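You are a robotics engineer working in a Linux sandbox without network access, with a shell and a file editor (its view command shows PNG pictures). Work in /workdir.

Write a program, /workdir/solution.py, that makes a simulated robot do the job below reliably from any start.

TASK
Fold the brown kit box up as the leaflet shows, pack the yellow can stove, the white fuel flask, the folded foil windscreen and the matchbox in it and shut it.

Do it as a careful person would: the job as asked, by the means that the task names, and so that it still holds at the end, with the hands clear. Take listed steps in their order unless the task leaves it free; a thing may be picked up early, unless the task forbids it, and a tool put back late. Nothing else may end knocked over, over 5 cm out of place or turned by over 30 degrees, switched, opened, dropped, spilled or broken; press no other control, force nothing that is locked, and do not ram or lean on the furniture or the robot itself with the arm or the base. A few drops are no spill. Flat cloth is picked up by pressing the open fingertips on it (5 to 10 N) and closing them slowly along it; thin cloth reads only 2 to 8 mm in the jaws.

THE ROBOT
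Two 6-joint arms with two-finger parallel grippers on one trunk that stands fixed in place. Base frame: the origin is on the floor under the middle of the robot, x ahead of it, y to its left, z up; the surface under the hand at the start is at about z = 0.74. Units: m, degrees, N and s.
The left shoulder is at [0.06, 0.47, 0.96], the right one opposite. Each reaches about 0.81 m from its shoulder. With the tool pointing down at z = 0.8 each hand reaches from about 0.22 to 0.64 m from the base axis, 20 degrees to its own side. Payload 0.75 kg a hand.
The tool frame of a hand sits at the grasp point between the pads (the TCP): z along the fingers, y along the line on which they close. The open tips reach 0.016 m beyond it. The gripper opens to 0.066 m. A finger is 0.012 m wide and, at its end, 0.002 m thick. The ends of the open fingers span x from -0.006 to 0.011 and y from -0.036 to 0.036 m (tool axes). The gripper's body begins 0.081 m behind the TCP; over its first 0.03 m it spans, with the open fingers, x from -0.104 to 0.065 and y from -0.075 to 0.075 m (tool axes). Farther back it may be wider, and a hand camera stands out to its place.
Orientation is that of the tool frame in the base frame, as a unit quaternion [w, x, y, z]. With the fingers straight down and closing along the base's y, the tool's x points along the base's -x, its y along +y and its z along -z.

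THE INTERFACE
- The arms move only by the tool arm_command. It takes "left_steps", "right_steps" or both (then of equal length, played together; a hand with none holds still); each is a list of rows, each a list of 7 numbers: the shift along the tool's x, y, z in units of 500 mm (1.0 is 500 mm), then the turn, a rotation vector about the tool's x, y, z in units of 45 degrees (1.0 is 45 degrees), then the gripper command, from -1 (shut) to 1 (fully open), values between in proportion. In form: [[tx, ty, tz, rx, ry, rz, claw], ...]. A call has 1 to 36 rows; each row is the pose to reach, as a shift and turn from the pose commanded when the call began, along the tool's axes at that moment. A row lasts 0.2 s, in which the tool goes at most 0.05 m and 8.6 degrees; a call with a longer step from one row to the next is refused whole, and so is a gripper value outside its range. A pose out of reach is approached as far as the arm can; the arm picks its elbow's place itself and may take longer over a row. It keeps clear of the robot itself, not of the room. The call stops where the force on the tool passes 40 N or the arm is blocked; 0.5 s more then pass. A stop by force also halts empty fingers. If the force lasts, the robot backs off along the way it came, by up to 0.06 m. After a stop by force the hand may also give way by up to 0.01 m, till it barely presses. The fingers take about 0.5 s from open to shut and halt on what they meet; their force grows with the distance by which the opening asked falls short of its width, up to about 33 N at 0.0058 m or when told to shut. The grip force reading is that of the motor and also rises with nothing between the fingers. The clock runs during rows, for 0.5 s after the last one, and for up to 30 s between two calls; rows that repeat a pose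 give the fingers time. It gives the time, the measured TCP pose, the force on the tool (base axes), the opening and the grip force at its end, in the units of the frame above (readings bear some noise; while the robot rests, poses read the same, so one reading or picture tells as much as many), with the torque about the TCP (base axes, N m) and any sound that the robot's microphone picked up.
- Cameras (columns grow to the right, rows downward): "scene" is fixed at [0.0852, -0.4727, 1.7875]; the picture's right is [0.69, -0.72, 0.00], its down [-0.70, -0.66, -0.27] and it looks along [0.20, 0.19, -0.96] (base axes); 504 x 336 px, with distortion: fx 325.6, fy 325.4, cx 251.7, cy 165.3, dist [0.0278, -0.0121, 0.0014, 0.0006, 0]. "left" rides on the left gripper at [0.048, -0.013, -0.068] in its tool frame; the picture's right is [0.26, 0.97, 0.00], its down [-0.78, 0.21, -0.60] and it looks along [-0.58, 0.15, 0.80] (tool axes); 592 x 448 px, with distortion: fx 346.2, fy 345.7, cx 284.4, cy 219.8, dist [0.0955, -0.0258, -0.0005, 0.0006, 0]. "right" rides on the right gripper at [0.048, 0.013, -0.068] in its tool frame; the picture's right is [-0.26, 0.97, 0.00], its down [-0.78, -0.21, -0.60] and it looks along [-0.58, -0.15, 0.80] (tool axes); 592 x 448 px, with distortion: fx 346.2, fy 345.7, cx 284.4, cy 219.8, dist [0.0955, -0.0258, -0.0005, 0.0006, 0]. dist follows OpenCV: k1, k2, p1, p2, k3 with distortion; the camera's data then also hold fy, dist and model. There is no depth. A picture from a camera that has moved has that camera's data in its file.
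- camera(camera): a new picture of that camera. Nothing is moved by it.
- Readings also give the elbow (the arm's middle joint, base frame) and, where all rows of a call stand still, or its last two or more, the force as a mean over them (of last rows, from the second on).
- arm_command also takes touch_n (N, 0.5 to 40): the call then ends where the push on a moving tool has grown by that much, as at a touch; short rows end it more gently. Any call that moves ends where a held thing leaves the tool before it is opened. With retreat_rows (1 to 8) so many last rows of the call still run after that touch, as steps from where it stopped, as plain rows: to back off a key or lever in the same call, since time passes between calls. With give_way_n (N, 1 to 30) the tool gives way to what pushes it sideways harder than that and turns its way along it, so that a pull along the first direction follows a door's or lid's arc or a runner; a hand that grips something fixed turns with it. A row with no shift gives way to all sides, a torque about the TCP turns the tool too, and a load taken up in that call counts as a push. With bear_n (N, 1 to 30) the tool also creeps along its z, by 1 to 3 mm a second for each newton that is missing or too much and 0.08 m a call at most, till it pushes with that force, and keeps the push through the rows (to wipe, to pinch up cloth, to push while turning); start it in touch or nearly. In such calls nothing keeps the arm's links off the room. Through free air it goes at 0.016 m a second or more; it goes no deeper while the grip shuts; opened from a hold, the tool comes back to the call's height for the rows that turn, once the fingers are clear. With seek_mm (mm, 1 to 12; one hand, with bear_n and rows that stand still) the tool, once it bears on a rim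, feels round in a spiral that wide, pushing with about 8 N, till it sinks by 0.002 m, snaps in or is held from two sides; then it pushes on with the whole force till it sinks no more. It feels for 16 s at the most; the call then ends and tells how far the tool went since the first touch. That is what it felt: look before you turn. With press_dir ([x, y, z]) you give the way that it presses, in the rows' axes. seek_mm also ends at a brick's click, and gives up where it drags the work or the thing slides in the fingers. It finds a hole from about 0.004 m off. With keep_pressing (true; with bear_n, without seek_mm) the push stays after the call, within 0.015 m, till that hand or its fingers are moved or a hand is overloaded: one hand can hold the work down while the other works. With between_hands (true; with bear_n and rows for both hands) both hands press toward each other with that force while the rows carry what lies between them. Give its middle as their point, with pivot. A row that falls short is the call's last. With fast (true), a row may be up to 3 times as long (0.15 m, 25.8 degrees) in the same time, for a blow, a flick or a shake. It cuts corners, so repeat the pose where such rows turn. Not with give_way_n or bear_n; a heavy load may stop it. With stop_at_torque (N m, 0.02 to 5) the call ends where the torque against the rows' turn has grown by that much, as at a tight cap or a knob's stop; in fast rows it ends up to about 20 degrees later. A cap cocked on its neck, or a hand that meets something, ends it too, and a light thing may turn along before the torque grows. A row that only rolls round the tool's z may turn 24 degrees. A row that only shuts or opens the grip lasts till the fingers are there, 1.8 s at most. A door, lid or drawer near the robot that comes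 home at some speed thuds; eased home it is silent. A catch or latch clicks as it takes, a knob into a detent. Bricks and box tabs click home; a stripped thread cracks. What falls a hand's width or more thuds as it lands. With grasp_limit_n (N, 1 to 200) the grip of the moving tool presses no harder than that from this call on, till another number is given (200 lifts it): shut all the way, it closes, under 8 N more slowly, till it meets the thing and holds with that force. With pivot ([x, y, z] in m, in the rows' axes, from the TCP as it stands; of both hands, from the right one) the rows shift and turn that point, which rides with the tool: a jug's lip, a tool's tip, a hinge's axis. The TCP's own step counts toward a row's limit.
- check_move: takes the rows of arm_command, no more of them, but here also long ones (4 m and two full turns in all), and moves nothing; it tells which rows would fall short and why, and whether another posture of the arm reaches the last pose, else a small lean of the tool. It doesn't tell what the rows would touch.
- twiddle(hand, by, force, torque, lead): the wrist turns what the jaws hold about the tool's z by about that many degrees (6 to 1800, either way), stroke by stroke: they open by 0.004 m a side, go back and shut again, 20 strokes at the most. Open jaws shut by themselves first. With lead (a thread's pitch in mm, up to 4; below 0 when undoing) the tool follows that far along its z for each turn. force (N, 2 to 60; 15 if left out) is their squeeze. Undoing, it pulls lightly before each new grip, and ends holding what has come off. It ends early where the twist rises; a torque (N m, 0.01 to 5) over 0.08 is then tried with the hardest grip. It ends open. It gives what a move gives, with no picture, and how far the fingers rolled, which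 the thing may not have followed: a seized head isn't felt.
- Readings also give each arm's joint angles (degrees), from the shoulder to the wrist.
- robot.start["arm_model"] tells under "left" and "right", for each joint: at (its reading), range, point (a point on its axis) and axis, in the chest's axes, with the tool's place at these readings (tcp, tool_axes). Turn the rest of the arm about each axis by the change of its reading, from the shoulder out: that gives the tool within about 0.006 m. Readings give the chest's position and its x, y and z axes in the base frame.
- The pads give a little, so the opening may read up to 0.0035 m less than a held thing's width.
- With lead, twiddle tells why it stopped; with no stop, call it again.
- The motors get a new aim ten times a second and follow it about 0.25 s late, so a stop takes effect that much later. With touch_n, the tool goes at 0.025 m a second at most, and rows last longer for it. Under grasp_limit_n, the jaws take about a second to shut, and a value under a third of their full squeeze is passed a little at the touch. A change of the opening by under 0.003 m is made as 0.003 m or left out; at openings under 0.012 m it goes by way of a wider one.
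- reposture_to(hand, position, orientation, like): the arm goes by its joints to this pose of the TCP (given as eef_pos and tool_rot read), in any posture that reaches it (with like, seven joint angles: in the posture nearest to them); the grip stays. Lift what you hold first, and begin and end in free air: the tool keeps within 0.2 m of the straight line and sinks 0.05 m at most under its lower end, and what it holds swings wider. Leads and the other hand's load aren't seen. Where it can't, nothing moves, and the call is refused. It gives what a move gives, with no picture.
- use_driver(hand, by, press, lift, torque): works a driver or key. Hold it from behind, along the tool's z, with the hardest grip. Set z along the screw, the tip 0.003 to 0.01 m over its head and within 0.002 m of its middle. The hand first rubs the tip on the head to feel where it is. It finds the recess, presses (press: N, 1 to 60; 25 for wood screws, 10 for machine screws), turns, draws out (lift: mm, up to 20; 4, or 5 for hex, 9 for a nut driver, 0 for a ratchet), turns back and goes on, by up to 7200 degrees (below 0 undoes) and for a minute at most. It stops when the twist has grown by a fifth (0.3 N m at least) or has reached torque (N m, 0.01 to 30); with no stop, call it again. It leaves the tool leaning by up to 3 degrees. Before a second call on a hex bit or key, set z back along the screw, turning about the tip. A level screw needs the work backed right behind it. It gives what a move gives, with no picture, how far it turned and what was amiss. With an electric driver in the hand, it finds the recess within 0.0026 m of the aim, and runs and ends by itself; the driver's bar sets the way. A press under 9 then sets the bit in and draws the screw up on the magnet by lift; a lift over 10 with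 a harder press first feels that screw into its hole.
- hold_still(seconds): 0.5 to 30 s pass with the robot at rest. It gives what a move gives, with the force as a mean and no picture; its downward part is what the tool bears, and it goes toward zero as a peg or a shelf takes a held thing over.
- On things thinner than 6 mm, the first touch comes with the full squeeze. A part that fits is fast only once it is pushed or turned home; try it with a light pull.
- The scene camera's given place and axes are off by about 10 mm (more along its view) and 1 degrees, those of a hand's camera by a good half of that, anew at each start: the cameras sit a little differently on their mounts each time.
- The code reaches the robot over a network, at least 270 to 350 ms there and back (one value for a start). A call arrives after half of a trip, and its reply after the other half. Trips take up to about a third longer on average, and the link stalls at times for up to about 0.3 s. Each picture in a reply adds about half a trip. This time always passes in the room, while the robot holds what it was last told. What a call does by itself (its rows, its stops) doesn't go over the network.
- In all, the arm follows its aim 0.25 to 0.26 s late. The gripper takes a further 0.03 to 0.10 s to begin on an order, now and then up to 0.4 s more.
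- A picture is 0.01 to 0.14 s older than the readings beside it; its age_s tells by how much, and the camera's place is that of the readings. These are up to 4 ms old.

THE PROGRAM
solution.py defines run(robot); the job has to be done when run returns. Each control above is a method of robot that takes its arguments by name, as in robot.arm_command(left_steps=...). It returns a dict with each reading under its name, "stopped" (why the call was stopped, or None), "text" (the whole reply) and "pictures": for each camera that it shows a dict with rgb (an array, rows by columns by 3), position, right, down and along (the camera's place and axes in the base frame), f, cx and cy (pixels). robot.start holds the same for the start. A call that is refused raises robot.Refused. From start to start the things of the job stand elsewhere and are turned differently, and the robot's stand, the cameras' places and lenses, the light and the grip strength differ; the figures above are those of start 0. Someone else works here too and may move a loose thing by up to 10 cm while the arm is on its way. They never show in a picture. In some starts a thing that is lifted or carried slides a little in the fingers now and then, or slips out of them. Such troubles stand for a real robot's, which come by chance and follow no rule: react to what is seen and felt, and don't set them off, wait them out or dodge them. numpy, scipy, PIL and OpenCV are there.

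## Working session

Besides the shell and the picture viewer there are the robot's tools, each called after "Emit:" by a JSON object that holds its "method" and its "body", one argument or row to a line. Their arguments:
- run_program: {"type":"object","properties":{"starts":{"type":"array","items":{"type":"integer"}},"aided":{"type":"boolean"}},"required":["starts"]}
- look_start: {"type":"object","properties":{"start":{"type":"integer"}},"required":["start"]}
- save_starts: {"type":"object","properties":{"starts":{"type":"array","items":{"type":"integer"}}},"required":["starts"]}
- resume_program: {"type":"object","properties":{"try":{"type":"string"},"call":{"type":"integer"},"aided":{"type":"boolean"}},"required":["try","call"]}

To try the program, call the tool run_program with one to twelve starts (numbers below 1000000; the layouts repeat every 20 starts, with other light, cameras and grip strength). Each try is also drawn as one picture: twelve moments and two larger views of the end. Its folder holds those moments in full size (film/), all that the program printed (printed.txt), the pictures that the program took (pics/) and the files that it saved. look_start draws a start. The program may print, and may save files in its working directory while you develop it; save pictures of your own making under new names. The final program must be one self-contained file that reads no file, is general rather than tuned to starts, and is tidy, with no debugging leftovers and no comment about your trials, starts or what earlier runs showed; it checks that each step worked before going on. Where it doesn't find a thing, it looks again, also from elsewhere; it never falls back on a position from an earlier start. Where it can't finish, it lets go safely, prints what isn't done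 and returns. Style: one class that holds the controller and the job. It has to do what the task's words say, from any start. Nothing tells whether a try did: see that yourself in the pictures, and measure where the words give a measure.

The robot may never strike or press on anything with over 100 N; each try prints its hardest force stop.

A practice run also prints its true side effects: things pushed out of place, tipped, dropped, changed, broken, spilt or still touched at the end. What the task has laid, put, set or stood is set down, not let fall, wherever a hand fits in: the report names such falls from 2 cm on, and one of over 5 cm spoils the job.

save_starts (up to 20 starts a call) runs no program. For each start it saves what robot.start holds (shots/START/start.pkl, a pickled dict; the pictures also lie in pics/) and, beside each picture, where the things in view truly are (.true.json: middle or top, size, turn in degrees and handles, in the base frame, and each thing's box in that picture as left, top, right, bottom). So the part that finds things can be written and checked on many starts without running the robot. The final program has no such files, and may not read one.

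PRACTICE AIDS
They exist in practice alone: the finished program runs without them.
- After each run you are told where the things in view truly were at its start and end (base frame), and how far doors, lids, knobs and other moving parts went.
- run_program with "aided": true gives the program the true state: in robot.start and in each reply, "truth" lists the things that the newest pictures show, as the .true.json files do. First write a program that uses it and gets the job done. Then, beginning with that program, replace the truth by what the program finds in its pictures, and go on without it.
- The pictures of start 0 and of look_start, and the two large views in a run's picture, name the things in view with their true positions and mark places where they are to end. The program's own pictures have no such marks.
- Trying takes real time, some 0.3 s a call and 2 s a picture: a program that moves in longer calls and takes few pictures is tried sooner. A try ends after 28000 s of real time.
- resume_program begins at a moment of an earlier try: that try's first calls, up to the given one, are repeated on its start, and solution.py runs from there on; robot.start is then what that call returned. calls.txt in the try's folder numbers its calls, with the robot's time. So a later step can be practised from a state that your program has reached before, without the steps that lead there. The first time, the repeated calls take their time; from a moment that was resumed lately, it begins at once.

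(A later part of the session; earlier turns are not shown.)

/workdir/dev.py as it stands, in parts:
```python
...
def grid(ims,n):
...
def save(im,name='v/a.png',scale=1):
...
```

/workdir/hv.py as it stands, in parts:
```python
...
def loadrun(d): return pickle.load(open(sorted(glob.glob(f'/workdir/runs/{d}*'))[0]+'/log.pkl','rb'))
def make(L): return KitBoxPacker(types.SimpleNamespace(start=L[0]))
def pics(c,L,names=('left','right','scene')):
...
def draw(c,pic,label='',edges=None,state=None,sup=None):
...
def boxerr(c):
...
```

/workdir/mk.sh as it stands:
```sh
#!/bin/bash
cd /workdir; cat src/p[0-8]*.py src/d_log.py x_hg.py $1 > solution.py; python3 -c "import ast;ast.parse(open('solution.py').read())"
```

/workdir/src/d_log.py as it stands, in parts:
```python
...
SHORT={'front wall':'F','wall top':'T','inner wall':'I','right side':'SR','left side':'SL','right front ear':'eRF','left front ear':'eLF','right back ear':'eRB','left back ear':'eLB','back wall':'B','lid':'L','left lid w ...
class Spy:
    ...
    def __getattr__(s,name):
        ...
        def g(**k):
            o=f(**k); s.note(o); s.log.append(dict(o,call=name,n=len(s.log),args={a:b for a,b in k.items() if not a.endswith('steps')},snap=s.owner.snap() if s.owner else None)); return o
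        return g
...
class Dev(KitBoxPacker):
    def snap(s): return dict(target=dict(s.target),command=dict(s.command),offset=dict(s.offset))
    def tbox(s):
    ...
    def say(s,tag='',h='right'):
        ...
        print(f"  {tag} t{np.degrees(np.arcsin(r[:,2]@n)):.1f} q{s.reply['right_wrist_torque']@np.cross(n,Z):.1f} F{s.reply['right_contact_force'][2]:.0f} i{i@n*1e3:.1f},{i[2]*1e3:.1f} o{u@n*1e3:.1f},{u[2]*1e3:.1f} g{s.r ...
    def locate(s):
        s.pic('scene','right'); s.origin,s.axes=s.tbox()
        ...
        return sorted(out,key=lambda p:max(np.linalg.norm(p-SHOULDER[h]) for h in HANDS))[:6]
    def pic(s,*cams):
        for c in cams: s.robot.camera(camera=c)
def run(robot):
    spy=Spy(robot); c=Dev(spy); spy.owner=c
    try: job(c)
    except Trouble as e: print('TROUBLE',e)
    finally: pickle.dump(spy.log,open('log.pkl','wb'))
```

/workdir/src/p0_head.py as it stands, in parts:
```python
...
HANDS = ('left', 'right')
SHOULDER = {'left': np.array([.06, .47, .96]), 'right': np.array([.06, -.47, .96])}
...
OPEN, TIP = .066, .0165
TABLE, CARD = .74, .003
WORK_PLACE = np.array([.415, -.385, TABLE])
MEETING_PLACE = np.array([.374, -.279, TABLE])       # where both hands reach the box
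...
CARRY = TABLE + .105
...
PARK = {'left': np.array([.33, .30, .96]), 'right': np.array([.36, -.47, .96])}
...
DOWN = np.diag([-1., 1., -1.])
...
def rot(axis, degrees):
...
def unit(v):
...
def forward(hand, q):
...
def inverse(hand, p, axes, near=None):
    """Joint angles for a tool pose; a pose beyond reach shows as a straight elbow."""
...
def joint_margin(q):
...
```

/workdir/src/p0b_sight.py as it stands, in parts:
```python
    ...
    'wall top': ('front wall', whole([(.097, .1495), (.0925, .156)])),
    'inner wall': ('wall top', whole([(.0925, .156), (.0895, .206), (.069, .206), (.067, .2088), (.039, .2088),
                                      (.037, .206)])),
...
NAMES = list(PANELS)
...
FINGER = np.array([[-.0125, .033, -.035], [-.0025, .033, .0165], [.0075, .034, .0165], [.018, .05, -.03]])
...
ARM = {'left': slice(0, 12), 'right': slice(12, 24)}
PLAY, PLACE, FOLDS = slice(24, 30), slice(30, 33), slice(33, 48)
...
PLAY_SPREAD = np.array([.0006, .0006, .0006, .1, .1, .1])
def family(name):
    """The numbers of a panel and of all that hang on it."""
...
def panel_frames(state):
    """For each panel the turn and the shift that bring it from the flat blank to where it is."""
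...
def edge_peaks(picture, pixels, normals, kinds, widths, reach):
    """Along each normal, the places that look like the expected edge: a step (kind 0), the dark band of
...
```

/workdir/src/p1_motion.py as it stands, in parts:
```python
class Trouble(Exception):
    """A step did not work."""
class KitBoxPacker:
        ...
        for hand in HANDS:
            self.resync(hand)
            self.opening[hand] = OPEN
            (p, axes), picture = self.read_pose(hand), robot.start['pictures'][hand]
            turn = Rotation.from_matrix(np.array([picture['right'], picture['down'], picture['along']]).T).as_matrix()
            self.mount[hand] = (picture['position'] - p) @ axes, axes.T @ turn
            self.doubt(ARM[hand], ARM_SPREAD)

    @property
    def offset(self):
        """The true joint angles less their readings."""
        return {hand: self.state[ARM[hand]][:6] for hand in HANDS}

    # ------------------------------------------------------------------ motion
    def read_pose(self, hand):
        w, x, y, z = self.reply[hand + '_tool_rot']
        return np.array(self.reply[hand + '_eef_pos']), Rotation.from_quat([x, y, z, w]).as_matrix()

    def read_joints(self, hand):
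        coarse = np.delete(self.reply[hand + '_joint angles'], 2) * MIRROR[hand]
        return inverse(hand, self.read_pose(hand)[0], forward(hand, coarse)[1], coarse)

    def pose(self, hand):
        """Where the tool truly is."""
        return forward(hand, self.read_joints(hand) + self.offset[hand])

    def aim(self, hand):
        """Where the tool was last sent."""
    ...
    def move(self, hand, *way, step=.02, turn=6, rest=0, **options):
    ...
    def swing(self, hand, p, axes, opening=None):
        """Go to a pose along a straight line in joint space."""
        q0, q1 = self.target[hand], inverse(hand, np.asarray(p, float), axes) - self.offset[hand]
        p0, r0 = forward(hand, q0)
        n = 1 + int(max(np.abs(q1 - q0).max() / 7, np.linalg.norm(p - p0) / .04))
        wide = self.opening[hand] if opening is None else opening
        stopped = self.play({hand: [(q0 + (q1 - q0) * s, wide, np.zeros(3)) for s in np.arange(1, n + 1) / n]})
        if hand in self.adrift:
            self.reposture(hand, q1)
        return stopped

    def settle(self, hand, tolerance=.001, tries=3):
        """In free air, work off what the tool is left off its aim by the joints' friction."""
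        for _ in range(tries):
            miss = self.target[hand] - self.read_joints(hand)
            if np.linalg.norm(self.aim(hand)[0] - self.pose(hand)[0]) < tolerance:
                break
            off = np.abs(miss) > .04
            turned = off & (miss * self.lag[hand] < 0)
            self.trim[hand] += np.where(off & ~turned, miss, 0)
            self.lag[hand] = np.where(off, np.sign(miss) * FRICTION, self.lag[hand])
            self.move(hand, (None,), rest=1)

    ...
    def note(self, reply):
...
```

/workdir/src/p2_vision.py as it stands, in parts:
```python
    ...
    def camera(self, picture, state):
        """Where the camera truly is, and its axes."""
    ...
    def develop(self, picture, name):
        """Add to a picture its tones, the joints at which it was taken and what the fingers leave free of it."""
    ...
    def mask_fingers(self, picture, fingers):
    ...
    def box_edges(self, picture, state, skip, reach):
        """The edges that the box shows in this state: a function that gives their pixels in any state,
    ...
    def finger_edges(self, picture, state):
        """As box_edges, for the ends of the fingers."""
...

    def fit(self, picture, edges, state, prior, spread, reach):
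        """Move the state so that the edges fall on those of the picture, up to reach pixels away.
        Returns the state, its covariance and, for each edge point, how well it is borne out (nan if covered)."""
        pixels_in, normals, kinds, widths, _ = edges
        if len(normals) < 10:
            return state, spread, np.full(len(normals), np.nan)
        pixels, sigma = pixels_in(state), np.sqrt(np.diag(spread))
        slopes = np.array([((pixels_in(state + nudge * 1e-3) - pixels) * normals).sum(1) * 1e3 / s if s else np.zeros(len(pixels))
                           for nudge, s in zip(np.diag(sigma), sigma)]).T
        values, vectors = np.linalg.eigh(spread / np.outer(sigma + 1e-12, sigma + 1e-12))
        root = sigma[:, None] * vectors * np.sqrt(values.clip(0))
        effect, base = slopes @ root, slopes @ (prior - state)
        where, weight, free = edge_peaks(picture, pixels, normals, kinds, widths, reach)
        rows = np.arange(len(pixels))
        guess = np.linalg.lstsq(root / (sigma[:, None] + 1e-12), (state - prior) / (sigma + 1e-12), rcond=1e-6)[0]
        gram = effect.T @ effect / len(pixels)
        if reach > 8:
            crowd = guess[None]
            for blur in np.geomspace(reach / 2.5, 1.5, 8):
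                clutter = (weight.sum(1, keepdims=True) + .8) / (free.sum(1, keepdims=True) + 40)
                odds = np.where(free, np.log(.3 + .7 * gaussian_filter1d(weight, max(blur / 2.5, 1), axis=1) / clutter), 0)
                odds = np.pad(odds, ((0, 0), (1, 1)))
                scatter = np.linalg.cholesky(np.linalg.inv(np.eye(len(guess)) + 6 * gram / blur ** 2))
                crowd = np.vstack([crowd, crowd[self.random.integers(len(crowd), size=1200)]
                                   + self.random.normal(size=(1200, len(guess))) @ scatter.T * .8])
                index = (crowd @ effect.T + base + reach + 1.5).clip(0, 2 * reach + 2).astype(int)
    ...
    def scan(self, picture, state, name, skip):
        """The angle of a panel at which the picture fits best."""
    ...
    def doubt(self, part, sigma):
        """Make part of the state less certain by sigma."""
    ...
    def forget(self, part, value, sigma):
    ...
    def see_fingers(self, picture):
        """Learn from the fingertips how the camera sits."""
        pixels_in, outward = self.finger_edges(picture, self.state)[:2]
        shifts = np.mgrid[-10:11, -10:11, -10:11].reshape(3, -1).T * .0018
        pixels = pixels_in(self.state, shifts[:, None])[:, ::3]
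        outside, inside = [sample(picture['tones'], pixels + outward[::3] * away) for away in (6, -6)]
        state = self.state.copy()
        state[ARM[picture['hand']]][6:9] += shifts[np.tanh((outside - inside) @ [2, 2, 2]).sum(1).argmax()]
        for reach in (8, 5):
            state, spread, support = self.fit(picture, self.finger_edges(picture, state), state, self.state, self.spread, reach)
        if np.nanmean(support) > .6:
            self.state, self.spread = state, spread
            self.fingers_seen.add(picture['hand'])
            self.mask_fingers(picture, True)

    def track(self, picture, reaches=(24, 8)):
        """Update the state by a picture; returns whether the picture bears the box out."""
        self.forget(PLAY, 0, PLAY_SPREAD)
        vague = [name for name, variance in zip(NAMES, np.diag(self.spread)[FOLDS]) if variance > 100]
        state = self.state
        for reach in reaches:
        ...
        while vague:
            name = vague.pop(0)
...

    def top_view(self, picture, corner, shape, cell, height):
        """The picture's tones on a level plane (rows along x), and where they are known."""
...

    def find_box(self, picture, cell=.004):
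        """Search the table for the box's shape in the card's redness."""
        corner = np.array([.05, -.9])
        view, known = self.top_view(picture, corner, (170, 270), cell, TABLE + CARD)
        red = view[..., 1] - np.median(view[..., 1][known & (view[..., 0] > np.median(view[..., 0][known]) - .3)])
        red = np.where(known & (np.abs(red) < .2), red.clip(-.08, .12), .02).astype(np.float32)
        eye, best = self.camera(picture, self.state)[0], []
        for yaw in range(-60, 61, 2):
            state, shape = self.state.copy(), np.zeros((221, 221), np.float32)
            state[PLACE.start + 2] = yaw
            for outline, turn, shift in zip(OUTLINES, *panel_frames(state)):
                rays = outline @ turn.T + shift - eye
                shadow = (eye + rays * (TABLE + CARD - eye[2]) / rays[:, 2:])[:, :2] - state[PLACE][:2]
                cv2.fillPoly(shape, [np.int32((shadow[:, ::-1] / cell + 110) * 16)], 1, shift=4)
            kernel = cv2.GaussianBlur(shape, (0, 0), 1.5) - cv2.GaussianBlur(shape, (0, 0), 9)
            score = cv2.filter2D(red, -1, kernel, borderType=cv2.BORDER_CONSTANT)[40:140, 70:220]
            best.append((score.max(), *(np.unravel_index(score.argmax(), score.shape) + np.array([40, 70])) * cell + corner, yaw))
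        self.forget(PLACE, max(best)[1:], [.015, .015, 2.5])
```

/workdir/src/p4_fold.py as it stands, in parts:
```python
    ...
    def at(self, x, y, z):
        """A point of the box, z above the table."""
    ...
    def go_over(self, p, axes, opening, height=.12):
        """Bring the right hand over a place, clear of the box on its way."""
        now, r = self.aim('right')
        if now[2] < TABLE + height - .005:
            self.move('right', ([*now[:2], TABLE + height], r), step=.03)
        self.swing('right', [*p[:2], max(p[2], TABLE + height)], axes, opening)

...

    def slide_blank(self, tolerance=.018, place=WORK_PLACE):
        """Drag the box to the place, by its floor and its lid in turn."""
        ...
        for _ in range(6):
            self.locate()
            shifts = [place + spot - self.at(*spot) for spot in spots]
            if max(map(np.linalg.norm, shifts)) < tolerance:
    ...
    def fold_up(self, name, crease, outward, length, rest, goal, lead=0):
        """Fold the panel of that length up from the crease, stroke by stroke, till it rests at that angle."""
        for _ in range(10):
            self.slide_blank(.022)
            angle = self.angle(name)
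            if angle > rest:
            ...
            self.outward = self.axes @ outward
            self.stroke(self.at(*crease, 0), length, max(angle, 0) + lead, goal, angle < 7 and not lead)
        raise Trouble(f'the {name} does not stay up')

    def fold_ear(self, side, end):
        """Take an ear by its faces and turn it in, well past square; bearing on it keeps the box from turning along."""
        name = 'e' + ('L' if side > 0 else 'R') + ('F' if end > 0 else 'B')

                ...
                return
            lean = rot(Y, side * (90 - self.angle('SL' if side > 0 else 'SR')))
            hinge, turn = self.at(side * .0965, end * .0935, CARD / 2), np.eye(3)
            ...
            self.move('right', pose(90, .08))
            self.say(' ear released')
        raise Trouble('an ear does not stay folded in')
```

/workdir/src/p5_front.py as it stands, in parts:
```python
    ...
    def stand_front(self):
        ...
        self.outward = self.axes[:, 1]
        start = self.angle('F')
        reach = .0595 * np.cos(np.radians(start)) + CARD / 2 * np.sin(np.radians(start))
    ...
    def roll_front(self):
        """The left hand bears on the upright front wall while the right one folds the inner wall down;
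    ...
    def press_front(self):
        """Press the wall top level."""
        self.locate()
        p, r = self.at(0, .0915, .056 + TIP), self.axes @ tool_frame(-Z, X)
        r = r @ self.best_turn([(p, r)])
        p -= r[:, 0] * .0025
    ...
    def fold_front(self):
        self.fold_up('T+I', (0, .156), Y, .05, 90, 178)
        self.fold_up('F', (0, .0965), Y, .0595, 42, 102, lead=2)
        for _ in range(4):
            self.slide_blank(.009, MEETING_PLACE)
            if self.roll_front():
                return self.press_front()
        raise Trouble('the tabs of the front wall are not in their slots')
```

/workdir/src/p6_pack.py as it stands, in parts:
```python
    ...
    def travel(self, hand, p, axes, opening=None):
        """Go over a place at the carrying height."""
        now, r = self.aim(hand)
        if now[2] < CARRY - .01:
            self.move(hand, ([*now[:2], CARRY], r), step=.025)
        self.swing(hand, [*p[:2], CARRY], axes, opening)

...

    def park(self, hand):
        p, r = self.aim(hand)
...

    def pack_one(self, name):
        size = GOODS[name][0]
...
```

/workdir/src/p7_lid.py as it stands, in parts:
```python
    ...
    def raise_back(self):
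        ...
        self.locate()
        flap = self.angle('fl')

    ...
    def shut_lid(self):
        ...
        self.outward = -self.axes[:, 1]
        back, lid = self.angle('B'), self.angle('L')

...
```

View /workdir/v/a.png

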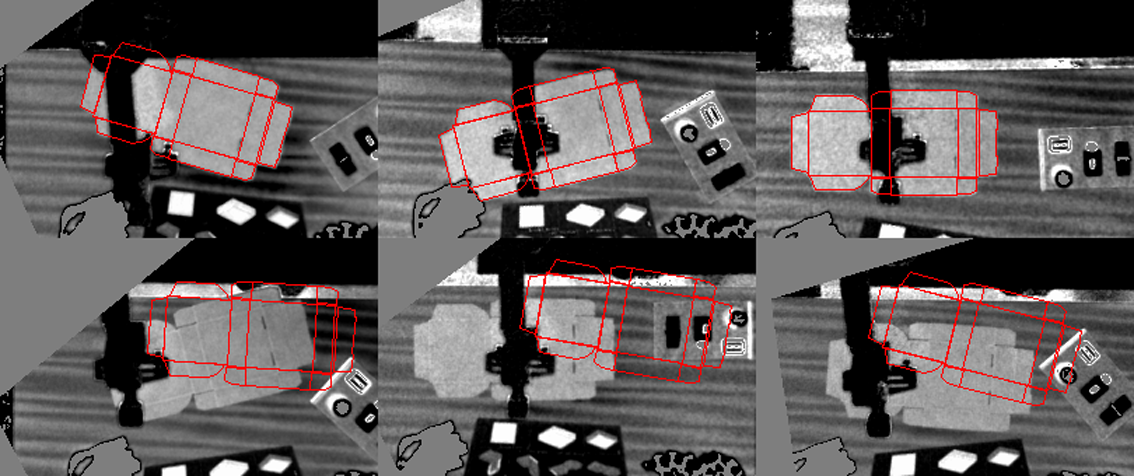

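```bash
cd /workdir && python3 - <<'E'
s=open('src/p2_vision.py').read()
a=s.index("    def find_box"); 
s=s[:a]+'''    def find_box(self, picture, cell=.004):
        """Search the table for the box's shape in the card's redness; returns the state that has it there."""
        corner = np.array([.05, -.9])
        view, known = self.top_view(picture, corner, (170, 270), cell, TABLE + CARD)
        red = view[..., 1] - np.median(view[40:130, ..., 1][known[40:130]])
        known = np.float32(cv2.erode(np.uint8(known & (np.abs(red) < .13)), np.ones((3, 3))))
        red = (red - cv2.GaussianBlur(red * known, (0, 0), 12) / (cv2.GaussianBlur(known, (0, 0), 12) + 1e-6)) * known
        eye, state, best = self.camera(picture, self.state)[0], self.state.copy(), []
        for yaw in range(-60, 61, 2):
            state[PLACE.start + 2], shape = yaw, np.zeros((221, 221), np.float32)
            for outline, turn, shift in zip(OUTLINES, *panel_frames(state)):
                rays = outline @ turn.T + shift - eye
                shadow = (eye + rays * (TABLE + CARD - eye[2]) / rays[:, 2:])[:, :2] - state[PLACE][:2]
                cv2.fillPoly(shape, [np.int32((shadow[:, ::-1] / cell + 110) * 16)], 1, shift=4)
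            kernel = cv2.GaussianBlur(shape, (0, 0), 1.5) - cv2.GaussianBlur(shape, (0, 0), 8)
            score = cv2.filter2D(red.clip(-.04, .04), -1, kernel, borderType=cv2.BORDER_CONSTANT)[40:140, 70:220]
            best.append((score.max(), *(np.unravel_index(score.argmax(), score.shape) + np.array([40, 70])) * cell + corner, yaw))
        state[PLACE] = max(best)[1:]
        return state
'''
s=s.replace("""        guess = np.linalg.lstsq(root / (sigma[:, None] + 1e-12), (state - prior) / (sigma + 1e-12), rcond=1e-6)[0]
        gram = effect.T @ effect / len(pixels)
""","""        gram = effect.T @ effect / len(pixels)
        guess = np.linalg.solve(np.eye(len(gram)) + gram * 400, -effect.T @ base / len(pixels) * 400)
""")
s=s.replace("def track(self, picture, reaches=(24, 8)):","def track(self, picture, state=None, reaches=(24, 8)):").replace("""        state = self.state
        for reach in reaches:""","""        state = self.state if state is None else state
        for reach in reaches:""")
open('src/p2_vision.py','w').write(s)
E
cat > t9.py <<'E'
from hv import *
def calib(d,ims=None,verbose=True,fingers=True):
    L=loadrun(d); c=make(L)
    sc=c.develop([p for o,k,p in pics(c,L,['scene'])][0],'scene'); c.forget(PLACE,c.find_box(sc)[PLACE],[.025,.025,2.5]); 
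    if verbose: print(d,'scene',boxerr(c))
    for h in('right','left'):
        first=True; log=[]
        for o,k,p in pics(c,L,[h]):
            if o['tag'] not in('high','cal'): continue
            p=c.develop(p,h); t=time.time()
            if first:
                s0=c.state.copy(),c.spread.copy(); c.see_fingers(p); c.fm=c.state[ARM[h]][6:].copy()
                if not fingers: c.spread=s0[1]
            ok=c.track(p,c.find_box(p),(40,24,10)) if first else c.track(p,None,(40,16)); first=False
            log.append(f"{np.nanmean(c.support):.2f}{'' if ok else '!'}")
            if ims is not None: ims.append(draw(c,p,f'{d[9:]} {log[-1]}'))
        if verbose: print(' ',h,*log,f't{time.time()-t:.1f}','box',boxerr(c),'q',c.offset[h],'m',c.state[ARM[h]][6:9]*1e3,'fm',c.fm[:3]*1e3)
    return c
if __name__=='__main__':
  for d in ('099_start1','099_start23','099_start44','099_start67','099_start88','099_start110'):
    ims=[]; calib(d,ims,fingers=False)
    if d==sys.argv[1]: save(grid(ims,4),scale=.6)
E
python3 t9.py 099_start23
```

```text
099_start1 scene [28. 28.  0.]
  right 0.87 0.83 0.84 0.91 0.82 0.84 0.84 0.90 0.82 t0.1 box [0.9 2.9 0.2] q [ 0.   0.1  0.   1.5 -0.8 -2.1] m [ 2.9 -1.  -0.5] fm [ 1.8 -0.6  1.7]
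  left 0.89 0.83 0.92 t0.2 box [0.5 3.8 0.4] q [-0.1  0.2 -0.   1.   0.7 -2.7] m [-2.6 -3.9 -0.1] fm [-3.4 -3.7  0.4]
099_start23 scene [4. 4. 0.]
  right 0.92 0.89 0.87 0.89 0.86 0.79 0.82 0.90 0.82 t0.2 box [-2.9 -3.2  0.2] q [-0.1 -0.5  0.5 -0.8  0.9 -3. ] m [ 4.4 -5.5 -2.7] fm [ 4.  -4.5 -4.1]
  left 0.87 0.81 0.84 t0.2 box [-2.7 -3.1  0.1] q [-2.1  0.6 -0.6  3.9 -1.9 -1.2] m [-2.3  3.1  1.3] fm [-1.9  6.1  1. ]
099_start44 scene [37.  4.  1.]
  right 0.93 0.90 0.85 0.91 0.85 0.86 0.87 0.93 0.85 t0.2 box [8.  7.4 0.5] q [ 0.1 -0.5  0.5  2.5 -3.   0. ] m [  1.2  11.9 -12.5] fm [  0.4  10.6 -13.7]
  left 0.88 0.87 0.86 t0.2 box [ 8.5  3.9 -0.1] q [ 0.6  0.1 -0.1 -0.5 -0.6  2. ] m [ 0.2  0.4 -1.9] fm [-1.   0.1 -3.8]
099_start67 scene [ 8.  4. -1.]
  right 0.88 0.88 0.88 0.86 0.87 0.83 0.81 0.92 0.89 t0.2 box [ 4.6 -5.  -0.9] q [ 0.1  0.1  0.1 -1.7 -0.9 -0.2] m [ 6.5  1.1 -9.4] fm [ 5.7  0.9 -9. ]
  left 0.90 0.88 t0.2 box [ 4.1 -4.2 -0.7] q [-0.9  0.4 -0.3  1.5 -2.6 -2.6] m [-2.9  2.6  1. ] fm [-2.5  4.5 -0.9]
099_start88 scene [-31.  -4.  -1.]
  right 0.92 0.90 0.85 0.90 0.84 0.82 0.86 0.93 0.86 t0.2 box [ 1.4 -1.3 -0.4] q [-0.4 -0.4  0.5  0.7 -0.9  0.8] m [-8.5 -1.4 13.3] fm [-8.6 -2.5 11.6]
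  left 0.84 0.84 0.83 t0.2 box [1.  1.7 0.1] q [ 0.7  0.3  0.3 -0.1  2.2  2.9] m [ 0.4  4.5 -6.6] fm [ 2.1  2.9 -6.9]
099_start110 scene [ 12. -13.  -1.]
  right 0.91 0.89 0.83 0.89 0.83 0.83 0.86 0.93 0.85 t0.2 box [-4.3 -4.7 -0.7] q [-0.2 -0.1  0.5 -1.   1.  -2.5] m [-4.1  3.   0. ] fm [-4.5  2.9  0.5]
  left 0.91 0.85 0.92 0.88 t0.2 box [-5.4 -2.1 -0.3] q [ 0.  -0.1  0.3 -0.9  0.8  0.8] m [ 7.9 -1.  -8. ] fm [  8.9   0.2 -10. ]
```

View /workdir/v/a.png

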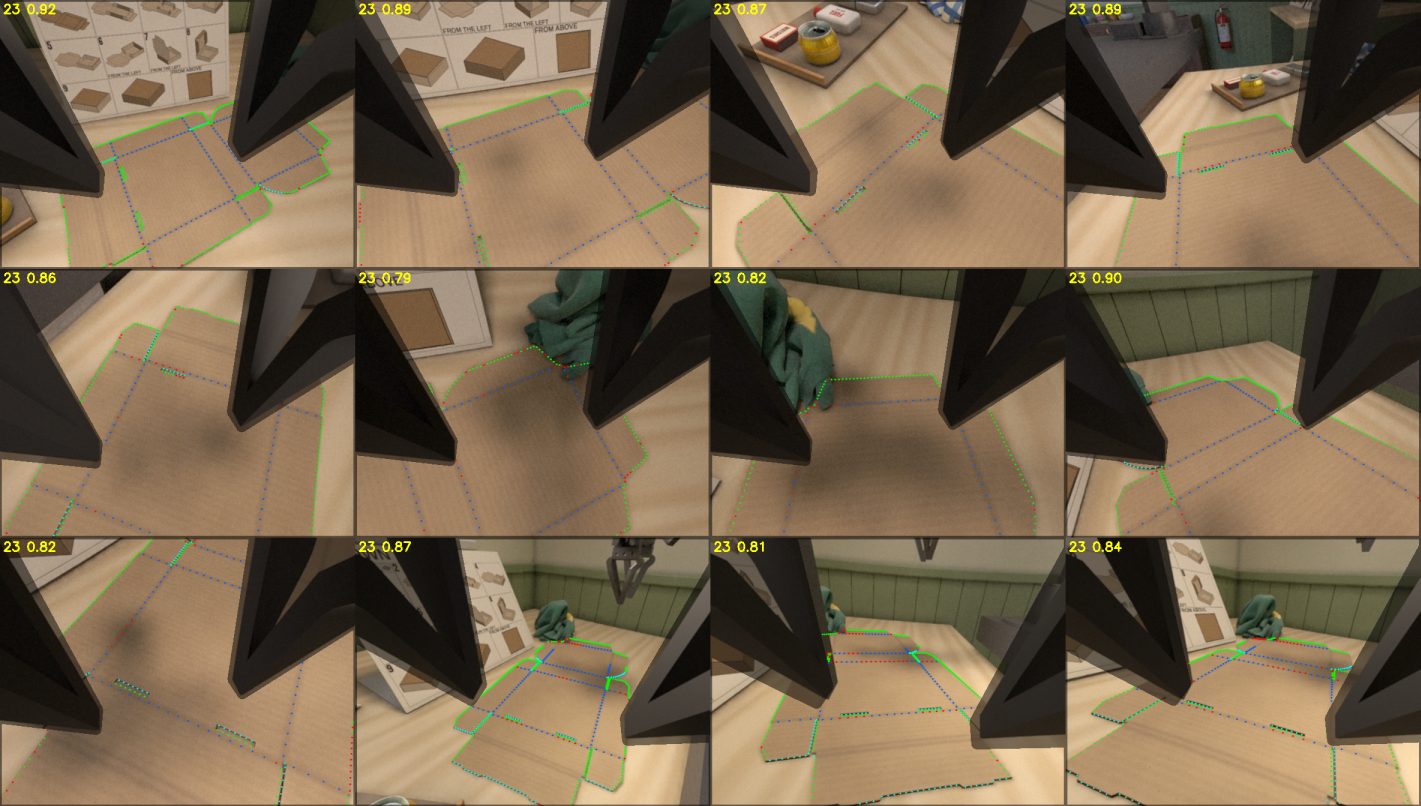

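```bash
cd /workdir
cat > t10.py <<'E'
from t9 import *
import hv
from scipy.optimize import least_squares
D=('099_start1','099_start23','099_start44','099_start67','099_start88','099_start110')
data=[]
for d in D:
    c=calib(d,verbose=False,fingers=False); L=loadrun(d)
    P=[p for o,k,p in pics(c,L,['right'])]; p=dict(P[0],rgb=np.median([p['rgb'] for p in P],0)); p=c.develop(p,'right'); c.mask_fingers(p,False)
    st=c.state.copy(); st[ARM['right']][6:]=np.r_[0,0,0,0,0,0]; c2=make(L); c2.see_fingers(dict(p))
    e=c.finger_edges(p,c2.state); px=e[0](c2.state); w,wt,fr=edge_peaks(p,px,e[1],e[2],e[3],8)
    i=(wt*np.exp(-w**2/50)).argmax(1); obs=px+e[1]*w[np.arange(len(w)),i][:,None]; data.append((c,p,obs))
F0=FINGER.copy()
def res(x):
    FINGER[:]=F0+x[:12].reshape(4,3); out=[x[:12]/.004]
    for k,(c,p,obs) in enumerate(data):
        st=c.state.copy(); i=np.arange(18,24); Lc=np.linalg.cholesky(c.spread[np.ix_(i,i)]); u=x[12+6*k:18+6*k]; st[i]+=Lc@u
        e=c.finger_edges(p,st); out+=[((e[0](st)-obs)*e[1]).sum(1)/1.,u]
    return np.concatenate(out)
x0=np.zeros(12+36); r=least_squares(res,x0,x_scale=np.r_[[.001]*12,[1]*36],loss='soft_l1')
np.set_printoptions(precision=4); print(F0+r.x[:12].reshape(4,3)); print(r.x[12:].reshape(6,6).round(1)); print(np.median(np.abs(res(x0))),np.median(np.abs(res(r.x))))
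E
python3 t10.py
```

```text
[[-0.0133  0.0333 -0.0348]
 [-0.0015  0.0327  0.0151]
 [ 0.008   0.0337  0.0167]
 [ 0.0177  0.0521 -0.0293]]
[[-0.2  1.   1.1 -0.2  0.1  0.6]
 [ 1.3  0.7 -1.6  0.6  0.1 -0.2]
 [-1.5 -1.1 -1.5 -0.1 -0.4  0.2]
 [-2.6  1.2  3.3 -1.3 -0.   0.1]
 [-0.3 -0.7 -0.5 -0.4 -0.2  0.7]
 [ 1.8  1.7  0.4  0.4  0.3 -0.8]]
1.5497661435849475 0.22072991138484713
```

```bash
cd /workdir && python3 - <<'E'
import re
s=open('src/p0b_sight.py').read()
s=re.sub(r"FINGER = np.array\(.*\n","FINGER = np.array([[-.0133, .0333, -.0348], [-.0015, .0327, .0151], [.008, .0337, .0167], [.0177, .0521, -.0293]])\n",s)
open('src/p0b_sight.py','w').write(s)

s=open('src/p2_vision.py').read()
a=s.index("    def track("); b=s.index("    def top_view")
s=s[:a]+'''    def track(self, picture, state=None, reaches=(24, 10)):
        """Update the state by a picture; returns whether the picture bears the box out."""
        self.forget(PLAY, 0, PLAY_SPREAD)
        vague = self.vague()
        state = self.state if state is None else state
        for reach in reaches:
            edges = self.box_edges(picture, state, sum(map(family, vague), []), reach)
            state = self.fit(picture, edges, state, reach)[0]
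        for i, name in enumerate(vague):
            state[FOLDS][NAMES.index(name)] = self.scan(picture, state, name, sum(map(family, vague[i + 1:]), []))
        for reach in (6, 4):
            edges = self.box_edges(picture, state, [], 0)
            state, spread, support = self.fit(picture, edges, state, reach)
        self.support = support; self.edges = edges; self.trial = state
        seen = ~np.isnan(support)
        if seen.sum() < 40 or support[seen].mean() < .55:
            return False
        self.state, self.spread = state, spread
        for name in vague:
            own = support[seen & np.isin(edges[4], family(name)) & (edges[2] < 2)]
            if own.sum() < max(6, .5 * len(own)):
                self.unsettle(name)
        return True

    def vague(self):
        return [name for name, variance in zip(NAMES, np.diag(self.spread)[FOLDS]) if variance > 100]

    def unsettle(self, *names, sigma=35):
        """These panels may stand at any angle now."""
        for name in names:
            self.forget(FOLDS.start + NAMES.index(name), self.angle(name), sigma)

    def angle(self, name):
        return self.state[FOLDS][NAMES.index(name)]

'''+s[b:]
s=s.replace("def fit(self, picture, edges, state, prior, spread, reach):","def fit(self, picture, edges, state, reach):")
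s=s.replace("""        pixels_in, normals, kinds, widths, _ = edges
        if len(normals) < 10:
            return state, spread,""","""        pixels_in, normals, kinds, widths, _ = edges
        prior, spread = self.state, self.spread
        if len(normals) < 10:
            return state.copy(), spread,""")
s=s.replace("state, self.state, self.spread, reach)","state, reach)")
s+='''
    def view_pose(self, hand, point, distance, bearing=0, lean=0):
        """The tool pose from which the camera sees the point just short of the fingertips."""
        axes, place = rot(Z, bearing) @ rot(Y, -lean) @ DOWN, self.mount[hand][0]
        return point - axes @ (place + unit([-.4, -9 * place[1], .91]) * distance), axes

    def can_view(self, hand, *view):
        p, axes = self.view_pose(hand, *view)
        q = inverse(hand, p, axes)
        return joint_margin(q) > 6 and q[4] > 15 and p[0] > .24 and p[1] > -.72

    def snap(self, name):
        if name in HANDS and self.reply[name + '_width'] < OPEN - .002:
            self.move(name, (None, None, OPEN), rest=3)
        return self.develop(self.robot.camera(camera=name)['pictures'][name], name)

    def look(self, hand, *view):
        self.rise(hand)
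        self.swing(hand, *self.view_pose(hand, *view), OPEN)
        return self.snap(hand)

    def follow(self, picture, search=False):
        """Track the box in a picture, or else search the picture for it, as it may have been moved."""
        if not search and self.track(picture):
            return True
        before = self.state.copy(), self.spread.copy()
        self.doubt(PLACE, [.05, .05, 20])
        if self.track(picture, self.find_box(picture), (40, 24, 10)):
            return True
        self.state, self.spread = before
        return False

    def locate(self, focus=(0, 0), distance=.3):
        """Look at the box till its place and all its angles are known."""
        self.doubt(PLACE, [.006, .006, 2])
        sigma = np.where(self.state[FOLDS] > 8, 3, .7) * (np.arange(len(NAMES)) > 0)
        self.doubt(FOLDS, sigma * (np.diag(self.spread)[FOLDS] < 3 * sigma ** 2))
        found = False
        for farther, bearing in ((0, 0), (0, 70), (0, -70), (.1, 30), (.1, -30)):
            view = self.at(*focus, 0), distance + farther, bearing
            if self.can_view('right', *view):
                found = self.follow(self.look('right', *view)) or found
                if found and not self.vague():
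                    return
        if not found:
            self.state[PLACE] = self.find_box(self.snap('scene'))[PLACE]
            if not self.follow(self.look('right', self.at(0, -.05, 0), .42), search=True):
                raise Trouble('the box is not to be seen')
        self.unsettle(*self.vague(), sigma=8)

    def calibrate(self):
        """Find the flat blank, and learn from views of it how far the joints and the cameras are off."""
        self.park('left')
        self.park('right')
        self.forget(PLACE, self.find_box(self.snap('scene'))[PLACE], [.025, .025, 2.5])
        for point in (self.at(.03, -.06, 0), WORK_PLACE, WORK_PLACE + Y * .15, WORK_PLACE - Y * .15):
            picture = self.look('right', np.maximum(point, [.4, -1, 0]), .45)
            self.see_fingers(picture)
            if self.follow(picture, search=True):
                break
        else:
            raise Trouble('the box is not to be seen')
        for spot, *view in (((0, 0), .3, 0, 0), ((0, .08), .24, 70, 0), ((0, .05), .28, 100, 20), ((0, 0), .26, 135, -15),
                            ((0, .1), .2, -40, -10), ((0, -.1), .28, -100, 20), ((0, -.27), .24, -70, 0), ((0, -.25), .28, 0, -20)):
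            if self.can_view('right', self.at(*spot, 0), *view):
                self.follow(self.look('right', self.at(*spot, 0), *view))
        self.park('right')
        self.calibrate_left(((0, .4), (-35, .3), (35, .3), (0, .2)))
        self.park('left')

    def calibrate_left(self, views):
        """Look at the front of the box with the left hand: from each bearing, as nearly from that distance as it can."""
        point = self.at(0, .1, 0)
        x, y, _ = point - SHOULDER['left']
        for aside, nearest in views:
            options = [(point, distance, np.degrees(np.arctan2(y, x)) + aside, lean)
                       for distance in np.arange(nearest, .6, .04) for lean in (0, 10, 20, 30)]
            view = next((view for view in options if self.can_view('left', *view)), None)
            if view:
                picture = self.look('left', *view)
                if 'left' not in self.fingers_seen:
                    self.see_fingers(picture)
                if not self.track(picture):
                    self.track(picture, self.find_box(picture), (40, 24, 10))
'''
open('src/p2_vision.py','w').write(s)

s=open('src/p1_motion.py').read()
s=s.replace("""    # ------------------------------------------------------------------ motion
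""","""    @property
    def origin(self):
        return np.array([*self.state[PLACE][:2], TABLE])

    @property
    def axes(self):
        return rot(Z, self.state[PLACE][2])

    # ------------------------------------------------------------------ motion
""")
s=s.replace("""    def settle(self""","""    def rise(self, hand, height=CARRY):
        p = self.aim(hand)[0]
        if p[2] < height - .01:
            self.move(hand, ([*p[:2], height],), step=.025)

    def park(self, hand):
        if np.linalg.norm(self.aim(hand)[0] - PARK[hand]) > .02:
            self.rise(hand)
            self.swing(hand, PARK[hand], DOWN, OPEN)

    def settle(self""")
s=s.replace("""        p0, r0 = forward(hand, q0)
        n = 1 +""","""        p0 = forward(hand, q0)[0]
        n = 1 +""")
open('src/p1_motion.py','w').write(s)

s=open('src/p6_pack.py').read()
a=s.index("    def park("); b=s.index("    def pack_one"); s=s[:a]+s[b:]
s=s.replace("""        now, r = self.aim(hand)
        if now[2] < CARRY - .01:
            self.move(hand, ([*now[:2], CARRY], r), step=.025)
""","        self.rise(hand)\n")
open('src/p6_pack.py','w').write(s)

s=open('src/p4_fold.py').read()
s=s.replace("""        now, r = self.aim('right')
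        if now[2] < TABLE + height - .005:
            self.move('right', ([*now[:2], TABLE + height], r), step=.03)
""","        self.rise('right', TABLE + height)\n")
s=s.replace("def slide_blank(self, tolerance=.018, place=WORK_PLACE):","def slide_blank(self, focus=(0, 0), tolerance=.022, place=WORK_PLACE):").replace("            self.locate()\n            shifts","            self.locate(focus)\n            shifts")
s=s.replace("""            self.slide_blank(.022)
            angle = self.angle(name)""","""            self.slide_blank(np.multiply(crease, [.3, .7]) + [0, min(crease[1] * .2, 0)])
            angle = self.angle(name)""")
s=s.replace("angle < 7 and not lead)\n","angle < 7 and not lead)\n            self.unsettle(name)\n")
s=s.replace("name = 'e' + ('L' if side > 0 else 'R') + ('F' if end > 0 else 'B')","wall = 'far' if side > 0 else 'near'\n        name = wall + (' front ear' if end > 0 else ' back ear')")
s=s.replace("self.slide_blank(.022)","self.slide_blank((side * .03, end * .04))").replace("self.angle('SL' if side > 0 else 'SR')","self.angle(wall + ' side')")
s=s.replace("            self.say(' ear released')\n","            self.say(' ear released')\n            self.unsettle(name)\n")
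open('src/p4_fold.py','w').write(s)

s=open('src/p5_front.py').read()
s=s.replace("self.angle('F')","self.angle('front wall')").replace("'T+I'","'inner wall'").replace("fold_up('F'","fold_up('front wall'")
s=s.replace("""            self.slide_blank(.009, MEETING_PLACE)
            if self.roll_front():
                return self.press_front()
""","""            self.slide_blank((0, .06), .009, MEETING_PLACE)
            self.park('right')
            self.calibrate_left(((-25, .22), (10, .2)))
            if self.roll_front():
                return self.press_front()
            self.unsettle('front wall', 'inner wall')
            self.forget(FOLDS.start + NAMES.index('wall top'), 30, 9)
""")
s=s.replace('''level."""
        self.locate()''','''level."""
        for name, angle in (('front wall', 90), ('wall top', 82), ('inner wall', 98)):
            self.forget(FOLDS.start + NAMES.index(name), angle, 3)
        self.locate((0, .03))''')
open('src/p5_front.py','w').write(s)
s=open('src/p7_lid.py').read()
s=s.replace("self.angle('fl')","self.angle('flap')").replace("self.angle('B'), self.angle('L')","self.angle('back wall'), self.angle('lid')")
open('src/p7_lid.py','w').write(s)

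s=open('src/d_log.py').read()
a=s.index("    def locate(s):"); b=s.index("    NAMES={")
s=s[:a]+'''    def track(s,pic,*a):
        v=s.vague(); s.robot.log[-1].setdefault('prior',(s.state.copy(),s.spread.copy())); ok=KitBoxPacker.track(s,pic,*a)
        T={t['name'][14:]:t for t in s.robot.last.get('truth') or [] if t['name'].startswith('brown')}; t=s.robot.th.get('brown kit box')
        if t:
            e=np.r_[(s.trial[PLACE][:2]-t['centre'][:2])*1e3,(s.trial[PLACE][2]-t['yaw'])%360-180]
            d=' '.join(f"{SHORT[k]}:{a:.0f}/{T[k]['now']:.0f}" for n,a in zip(NAMES,s.trial[FOLDS]) for k in [n.replace('far ','left ').replace('near ','right ').replace('wing','lid wing').replace('flap','lid flap')] if k in T and 'now' in T[k] and (n in v or abs(a-T[k]['now'])>3.5))
            print(f"V#{len(s.robot.log)-1} {pic['hand'][0]} {np.nanmean(s.support):.2f}{'' if ok else '!'} e{e[0]:.1f},{e[1]:.1f},{e[2]:.1f} {d}",*(['VAGUE']+s.vague() if s.vague() else []),file=s.robot.out,flush=True)
        return ok
'''+s[b:]
s=s.replace("def snap(s): return dict(target","def dump(s): return dict(state=s.state.copy(),spread=s.spread.astype(np.float32),lag=dict(s.lag),target").replace("s.owner.snap()","s.owner.dump()")
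s=s.replace("    def pic(s,*cams):\n        for c in cams: s.robot.camera(camera=c)","    quiet=True\n    def pic(s,*cams):\n        for c in () if s.quiet else cams: s.robot.camera(camera=c)")
s=s.replace("o=f(**k); s.note(o); s.log.append(dict(o,","o=f(**k); s.note(o); s.log.append(dict({a:b for a,b in o.items() if a!='text'},")
s=s.replace("    except Trouble as e: print('TROUBLE',e)","    except Trouble as e: print('TROUBLE',e); print('TROUBLE',e,file=spy.out,flush=True)")
open('src/d_log.py','w').write(s)
E
cat > e29.py <<'E'
def job(c):
    c.tips=lambda t:None
    c.calibrate(); print(c.state[:24].round(3),file=c.robot.out)
    c.fold_up('far side',(.0965,.065),X,.0525,85,160)
    c.fold_up('near side',(-.0965,.02),-X,.0525,85,160)
    c.say('EARS')
    for side,end in((1,1),(1,-1),(-1,-1),(-1,1)): c.fold_ear(side,end)
    c.say('FRONT'); c.fold_front(); c.say('LID')
    c.fold_up('flap',(0,-.332),-Y,.0455,88,170)
    c.fold_up('far wing',(.092,-.255),X,.0425,92,170)
    c.fold_up('near wing',(-.092,-.255),-X,.0425,92,170)
    c.say('DONE')
E
./mk.sh e29.py; ls src; grep -n "snap" side.py lg.py sim.py | head
```

```text
d_log.py
p0_head.py
p0b_sight.py
p1_motion.py
p2_vision.py
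p4_fold.py
p5_front.py
p6_pack.py
p7_lid.py
side.py:17:        q=np.delete(rd['right_joint angles'],2); q=inverse('right',np.array(rd['right_eef_pos']),forward('right',q)[1],q)+o['snap']['offset']['right']; p,r=forward('right',q); w=rd['right_width']
```

Emit:
{"method": "run_program", "body": {
  "starts": [23,44],
  "aided": true
}}

```text
start 23: the program ran to its end; ended at 1832 s after 872 calls; force stops 0; side effects: kit board was pushed out of place; camp tee was pushed out of place; picture: runs/100_start23/film.png
truly, at the start (base frame, m): brown kit box middle [0.414, -0.344, 0.742], turned -166.0 degrees; yellow can stove middle [0.403, -0.028, 0.772], turned 120.0 degrees; brown kit box inside top [0.414, -0.346, 0.743], turned -166.0 degrees; white fuel flask middle [0.461, 0.052, 0.761], turned 120.0 degrees; folded foil windscreen middle [0.534, 0.095, 0.758], turned 120.0 degrees; matchbox middle [0.361, 0.045, 0.757], turned -150.0 degrees; brown kit box left side middle [0.533, -0.313, 0.742], turned to -0.0 degrees (shut 90.0, open 0.0); brown kit box back wall middle [0.445, -0.463, 0.742], turned to 0.1 degrees (shut 90.0, open 0.0); brown kit box left back ear middle [0.564, -0.432, 0.742], turned to 0.0 degrees (shut 90.0, open 0.0); brown kit box front wall middle [0.383, -0.225, 0.742], turned to -0.0 degrees (shut 90.0, open 0.0); brown kit box right side middle [0.295, -0.375, 0.742], turned to 0.0 degrees (shut 90.0, open 0.0); box leaflet middle [0.712, -0.332, 0.873], turned -86.0 degrees; brown kit box left front ear middle [0.502, -0.195, 0.742], turned to -0.0 degrees (shut 90.0, open 0.0); brown kit box wall top middle [0.376, -0.196, 0.742], turned to 0.0 degrees (shut 90.0, open 0.0); brown kit box right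 back ear middle [0.326, -0.493, 0.741], turned to 0.0 degrees (shut 90.0, open 0.0); brown kit box inner wall middle [0.368, -0.167, 0.742], turned to 0.0 degrees (shut 90.0, open 0.0)
truly, at the end (base frame, m): brown kit box middle [0.236, -0.608, 0.742], turned -157.0 degrees; yellow can stove middle [0.387, 0.05, 0.772], turned 101.0 degrees; brown kit box inside top [0.237, -0.61, 0.743], turned -157.0 degrees; white fuel flask middle [0.467, 0.107, 0.761], turned 101.0 degrees; folded foil windscreen middle [0.551, 0.123, 0.758], turned 101.0 degrees; matchbox middle [0.37, 0.133, 0.757], turned -169.0 degrees; box leaflet middle [0.712, -0.332, 0.873], turned -86.0 degrees; brown kit box left front ear middle [0.302, -0.448, 0.746], turned to -0.0 degrees (shut 90.0, open 0.0); brown kit box left side middle [0.349, -0.561, 0.746], turned to 10.3 degrees (shut 90.0, open 0.0); kit goods board middle [0.463, 0.106, 0.75], turned 101.0 degrees; brown kit box inner wall middle [0.166, -0.44, 0.742], turned to 0.0 degrees (shut 90.0, open 0.0); brown kit box wall top middle [0.177, -0.467, 0.741], turned to 0.0 degrees (shut 90.0, open 0.0); brown kit box front wall middle [0.189, -0.494, 0.742], turned to -0.0 degrees (shut 90.0, open 0.0); brown kit box left back ear middle [0.396, -0.674, 0.746], turned to -0.0 degrees (shut 90.0, open 0.0); checked dish towel middle [0.712, 0.072, 0.761], its own corners [[0.712, -0.07, 0.741], [0.664, 0.034, 0.741], [0.761, 0.164, 0.741], [0.789, 0.067, 0.742]], 20% lying open
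truly, parts that move: brown kit box left side turns from 90 (shut) to 0 (open) degrees: -0 at the start, -0 to 53.5 on the way, 10.3 at the end; brown kit box back wall turns from 90 (shut) to 0 (open) degrees: 0.1 at the start, -0 to 1.1 on the way, 0.1 at the end; brown kit box left back ear turns from 90 (shut) to 0 (open) degrees: 0 at the start, 0 to 0.1 on the way, -0 at the end; brown kit box front wall turns from 90 (shut) to 0 (open) degrees: -0 at the start, -0 to 0.8 on the way, -0 at the end; brown kit box right side turns from 90 (shut) to 0 (open) degrees: 0 at the start, 0 to 41.2 on the way, 20.1 at the end; brown kit box left front ear turns from 90 (shut) to 0 (open) degrees: -0 at the start, -0 to 0.2 on the way, -0 at the end; brown kit box wall top turns from 90 (shut) to 0 (open) degrees: 0 at the start, -0.1 to 0.1 on the way, 0 at the end; brown kit box right back ear turns from 90 (shut) to 0 (open) degrees: 0 at the start, 0 to 0.4 on the way, 0.2 at the end
TROUBLE an ear does not stay folded in

start 44: the program ran to its end; ended at 1168 s after 601 calls; force stops 0; side effects: kit stove on the floor; kit matches on the floor; kit flask on the floor; kit screen on the floor; kit board was pushed out of place; picture: runs/100_start44/film.png
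truly, at the start (base frame, m): brown kit box middle [0.421, -0.424, 0.741], turned 179.0 degrees; yellow can stove middle [0.51, -0.04, 0.772], turned -179.0 degrees; brown kit box inside top [0.421, -0.425, 0.743], turned 179.0 degrees; white fuel flask middle [0.468, 0.049, 0.761], turned -179.0 degrees; folded foil windscreen middle [0.466, 0.134, 0.758], turned -179.0 degrees; matchbox middle [0.425, -0.042, 0.757], turned -89.0 degrees; brown kit box front wall middle [0.424, -0.301, 0.741], turned to -0.0 degrees (shut 90.0, open 0.0); brown kit box wall top middle [0.425, -0.271, 0.741], turned to -0.0 degrees (shut 90.0, open 0.0); kit goods board middle [0.468, 0.044, 0.75], turned -179.0 degrees; brown kit box inner wall middle [0.426, -0.241, 0.741], turned to -0.0 degrees (shut 90.0, open 0.0); brown kit box right side middle [0.298, -0.421, 0.741], turned to 0.0 degrees (shut 90.0, open 0.0); brown kit box right front ear middle [0.301, -0.298, 0.741], turned to -0.0 degrees (shut 90.0, open 0.0); brown kit box left side middle [0.545, -0.427, 0.741], turned to 0.0 degrees (shut 90.0, open 0.0); brown kit box left front ear middle [0.547, -0.304, 0.741], turned to -0.0 degrees (shut 90.0, open 0.0); brown kit box back wall middle [0.418, -0.547, 0.741], turned to -0.0 degrees (shut 90.0, open 0.0); brown kit box right back ear middle [0.295, -0.543, 0.741], turned to 0.0 degrees (shut 90.0, open 0.0)
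truly, at the end (base frame, m): brown kit box middle [0.413, -0.388, 0.742], turned 180.0 degrees; brown kit box inside top [0.413, -0.39, 0.743], turned 180.0 degrees; white fuel flask middle [0.508, 0.943, 0.012], turned 55.0 degrees; matchbox middle [0.519, 0.561, 0.008], turned -120.0 degrees; brown kit box right side middle [0.318, -0.388, 0.768], turned to 92.2 degrees (shut 90.0, open 0.0); brown kit box right front ear middle [0.305, -0.269, 0.769], turned to -27.8 degrees (shut 90.0, open 0.0); brown kit box front wall middle [0.414, -0.265, 0.742], turned to 0.0 degrees (shut 90.0, open 0.0); brown kit box wall top middle [0.414, -0.235, 0.742], turned to -0.0 degrees (shut 90.0, open 0.0); brown kit box inner wall middle [0.414, -0.206, 0.742], turned to 0.0 degrees (shut 90.0, open 0.0); brown kit box left side middle [0.535, -0.389, 0.75], turned to 19.5 degrees (shut 90.0, open 0.0); brown kit box left front ear middle [0.535, -0.266, 0.75], turned to -0.0 degrees (shut 90.0, open 0.0); brown kit box right back ear middle [0.304, -0.507, 0.769], turned to -28.0 degrees (shut 90.0, open 0.0); brown kit box back wall middle [0.413, -0.512, 0.741], turned to -0.0 degrees (shut 90.0, open 0.0); brown kit box left back ear middle [0.534, -0.511, 0.753], turned to 6.0 degrees (shut 90.0, open 0.0); brown kit box lid middle [0.413, -0.63, 0.741], turned to -0.0 degrees (shut 90.0, open 0.0); brown kit box right lid wing middle [0.3, -0.633, 0.742], turned to 0.1 degrees (shut 90.0, open 0.0)
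truly, parts that move: brown kit box front wall turns from 90 (shut) to 0 (open) degrees: -0 at the start, -2.2 to 0.3 on the way, 0 at the end; brown kit box wall top turns from 90 (shut) to 0 (open) degrees: -0 at the start, -0.2 to -0 on the way, -0 at the end; brown kit box inner wall turns from 90 (shut) to 0 (open) degrees: -0 at the start, -0.2 to 0.2 on the way, 0 at the end; brown kit box right side turns from 90 (shut) to 0 (open) degrees: 0 at the start, 0 to 155.7 on the way, 92.2 at the end; brown kit box right front ear turns from 90 (shut) to 0 (open) degrees: -0 at the start, -56 to 0.1 on the way, -27.8 at the end; brown kit box left side turns from 90 (shut) to 0 (open) degrees: 0 at the start, 0 to 40.8 on the way, 19.5 at the end; brown kit box left front ear turns from 90 (shut) to 0 (open) degrees: -0 at the start, -0 to -0 on the way, -0 at the end; brown kit box back wall turns from 90 (shut) to 0 (open) degrees: -0 at the start, -0.1 to 1 on the way, -0 at the end
TROUBLE a move is beyond the reach of the right arm
```

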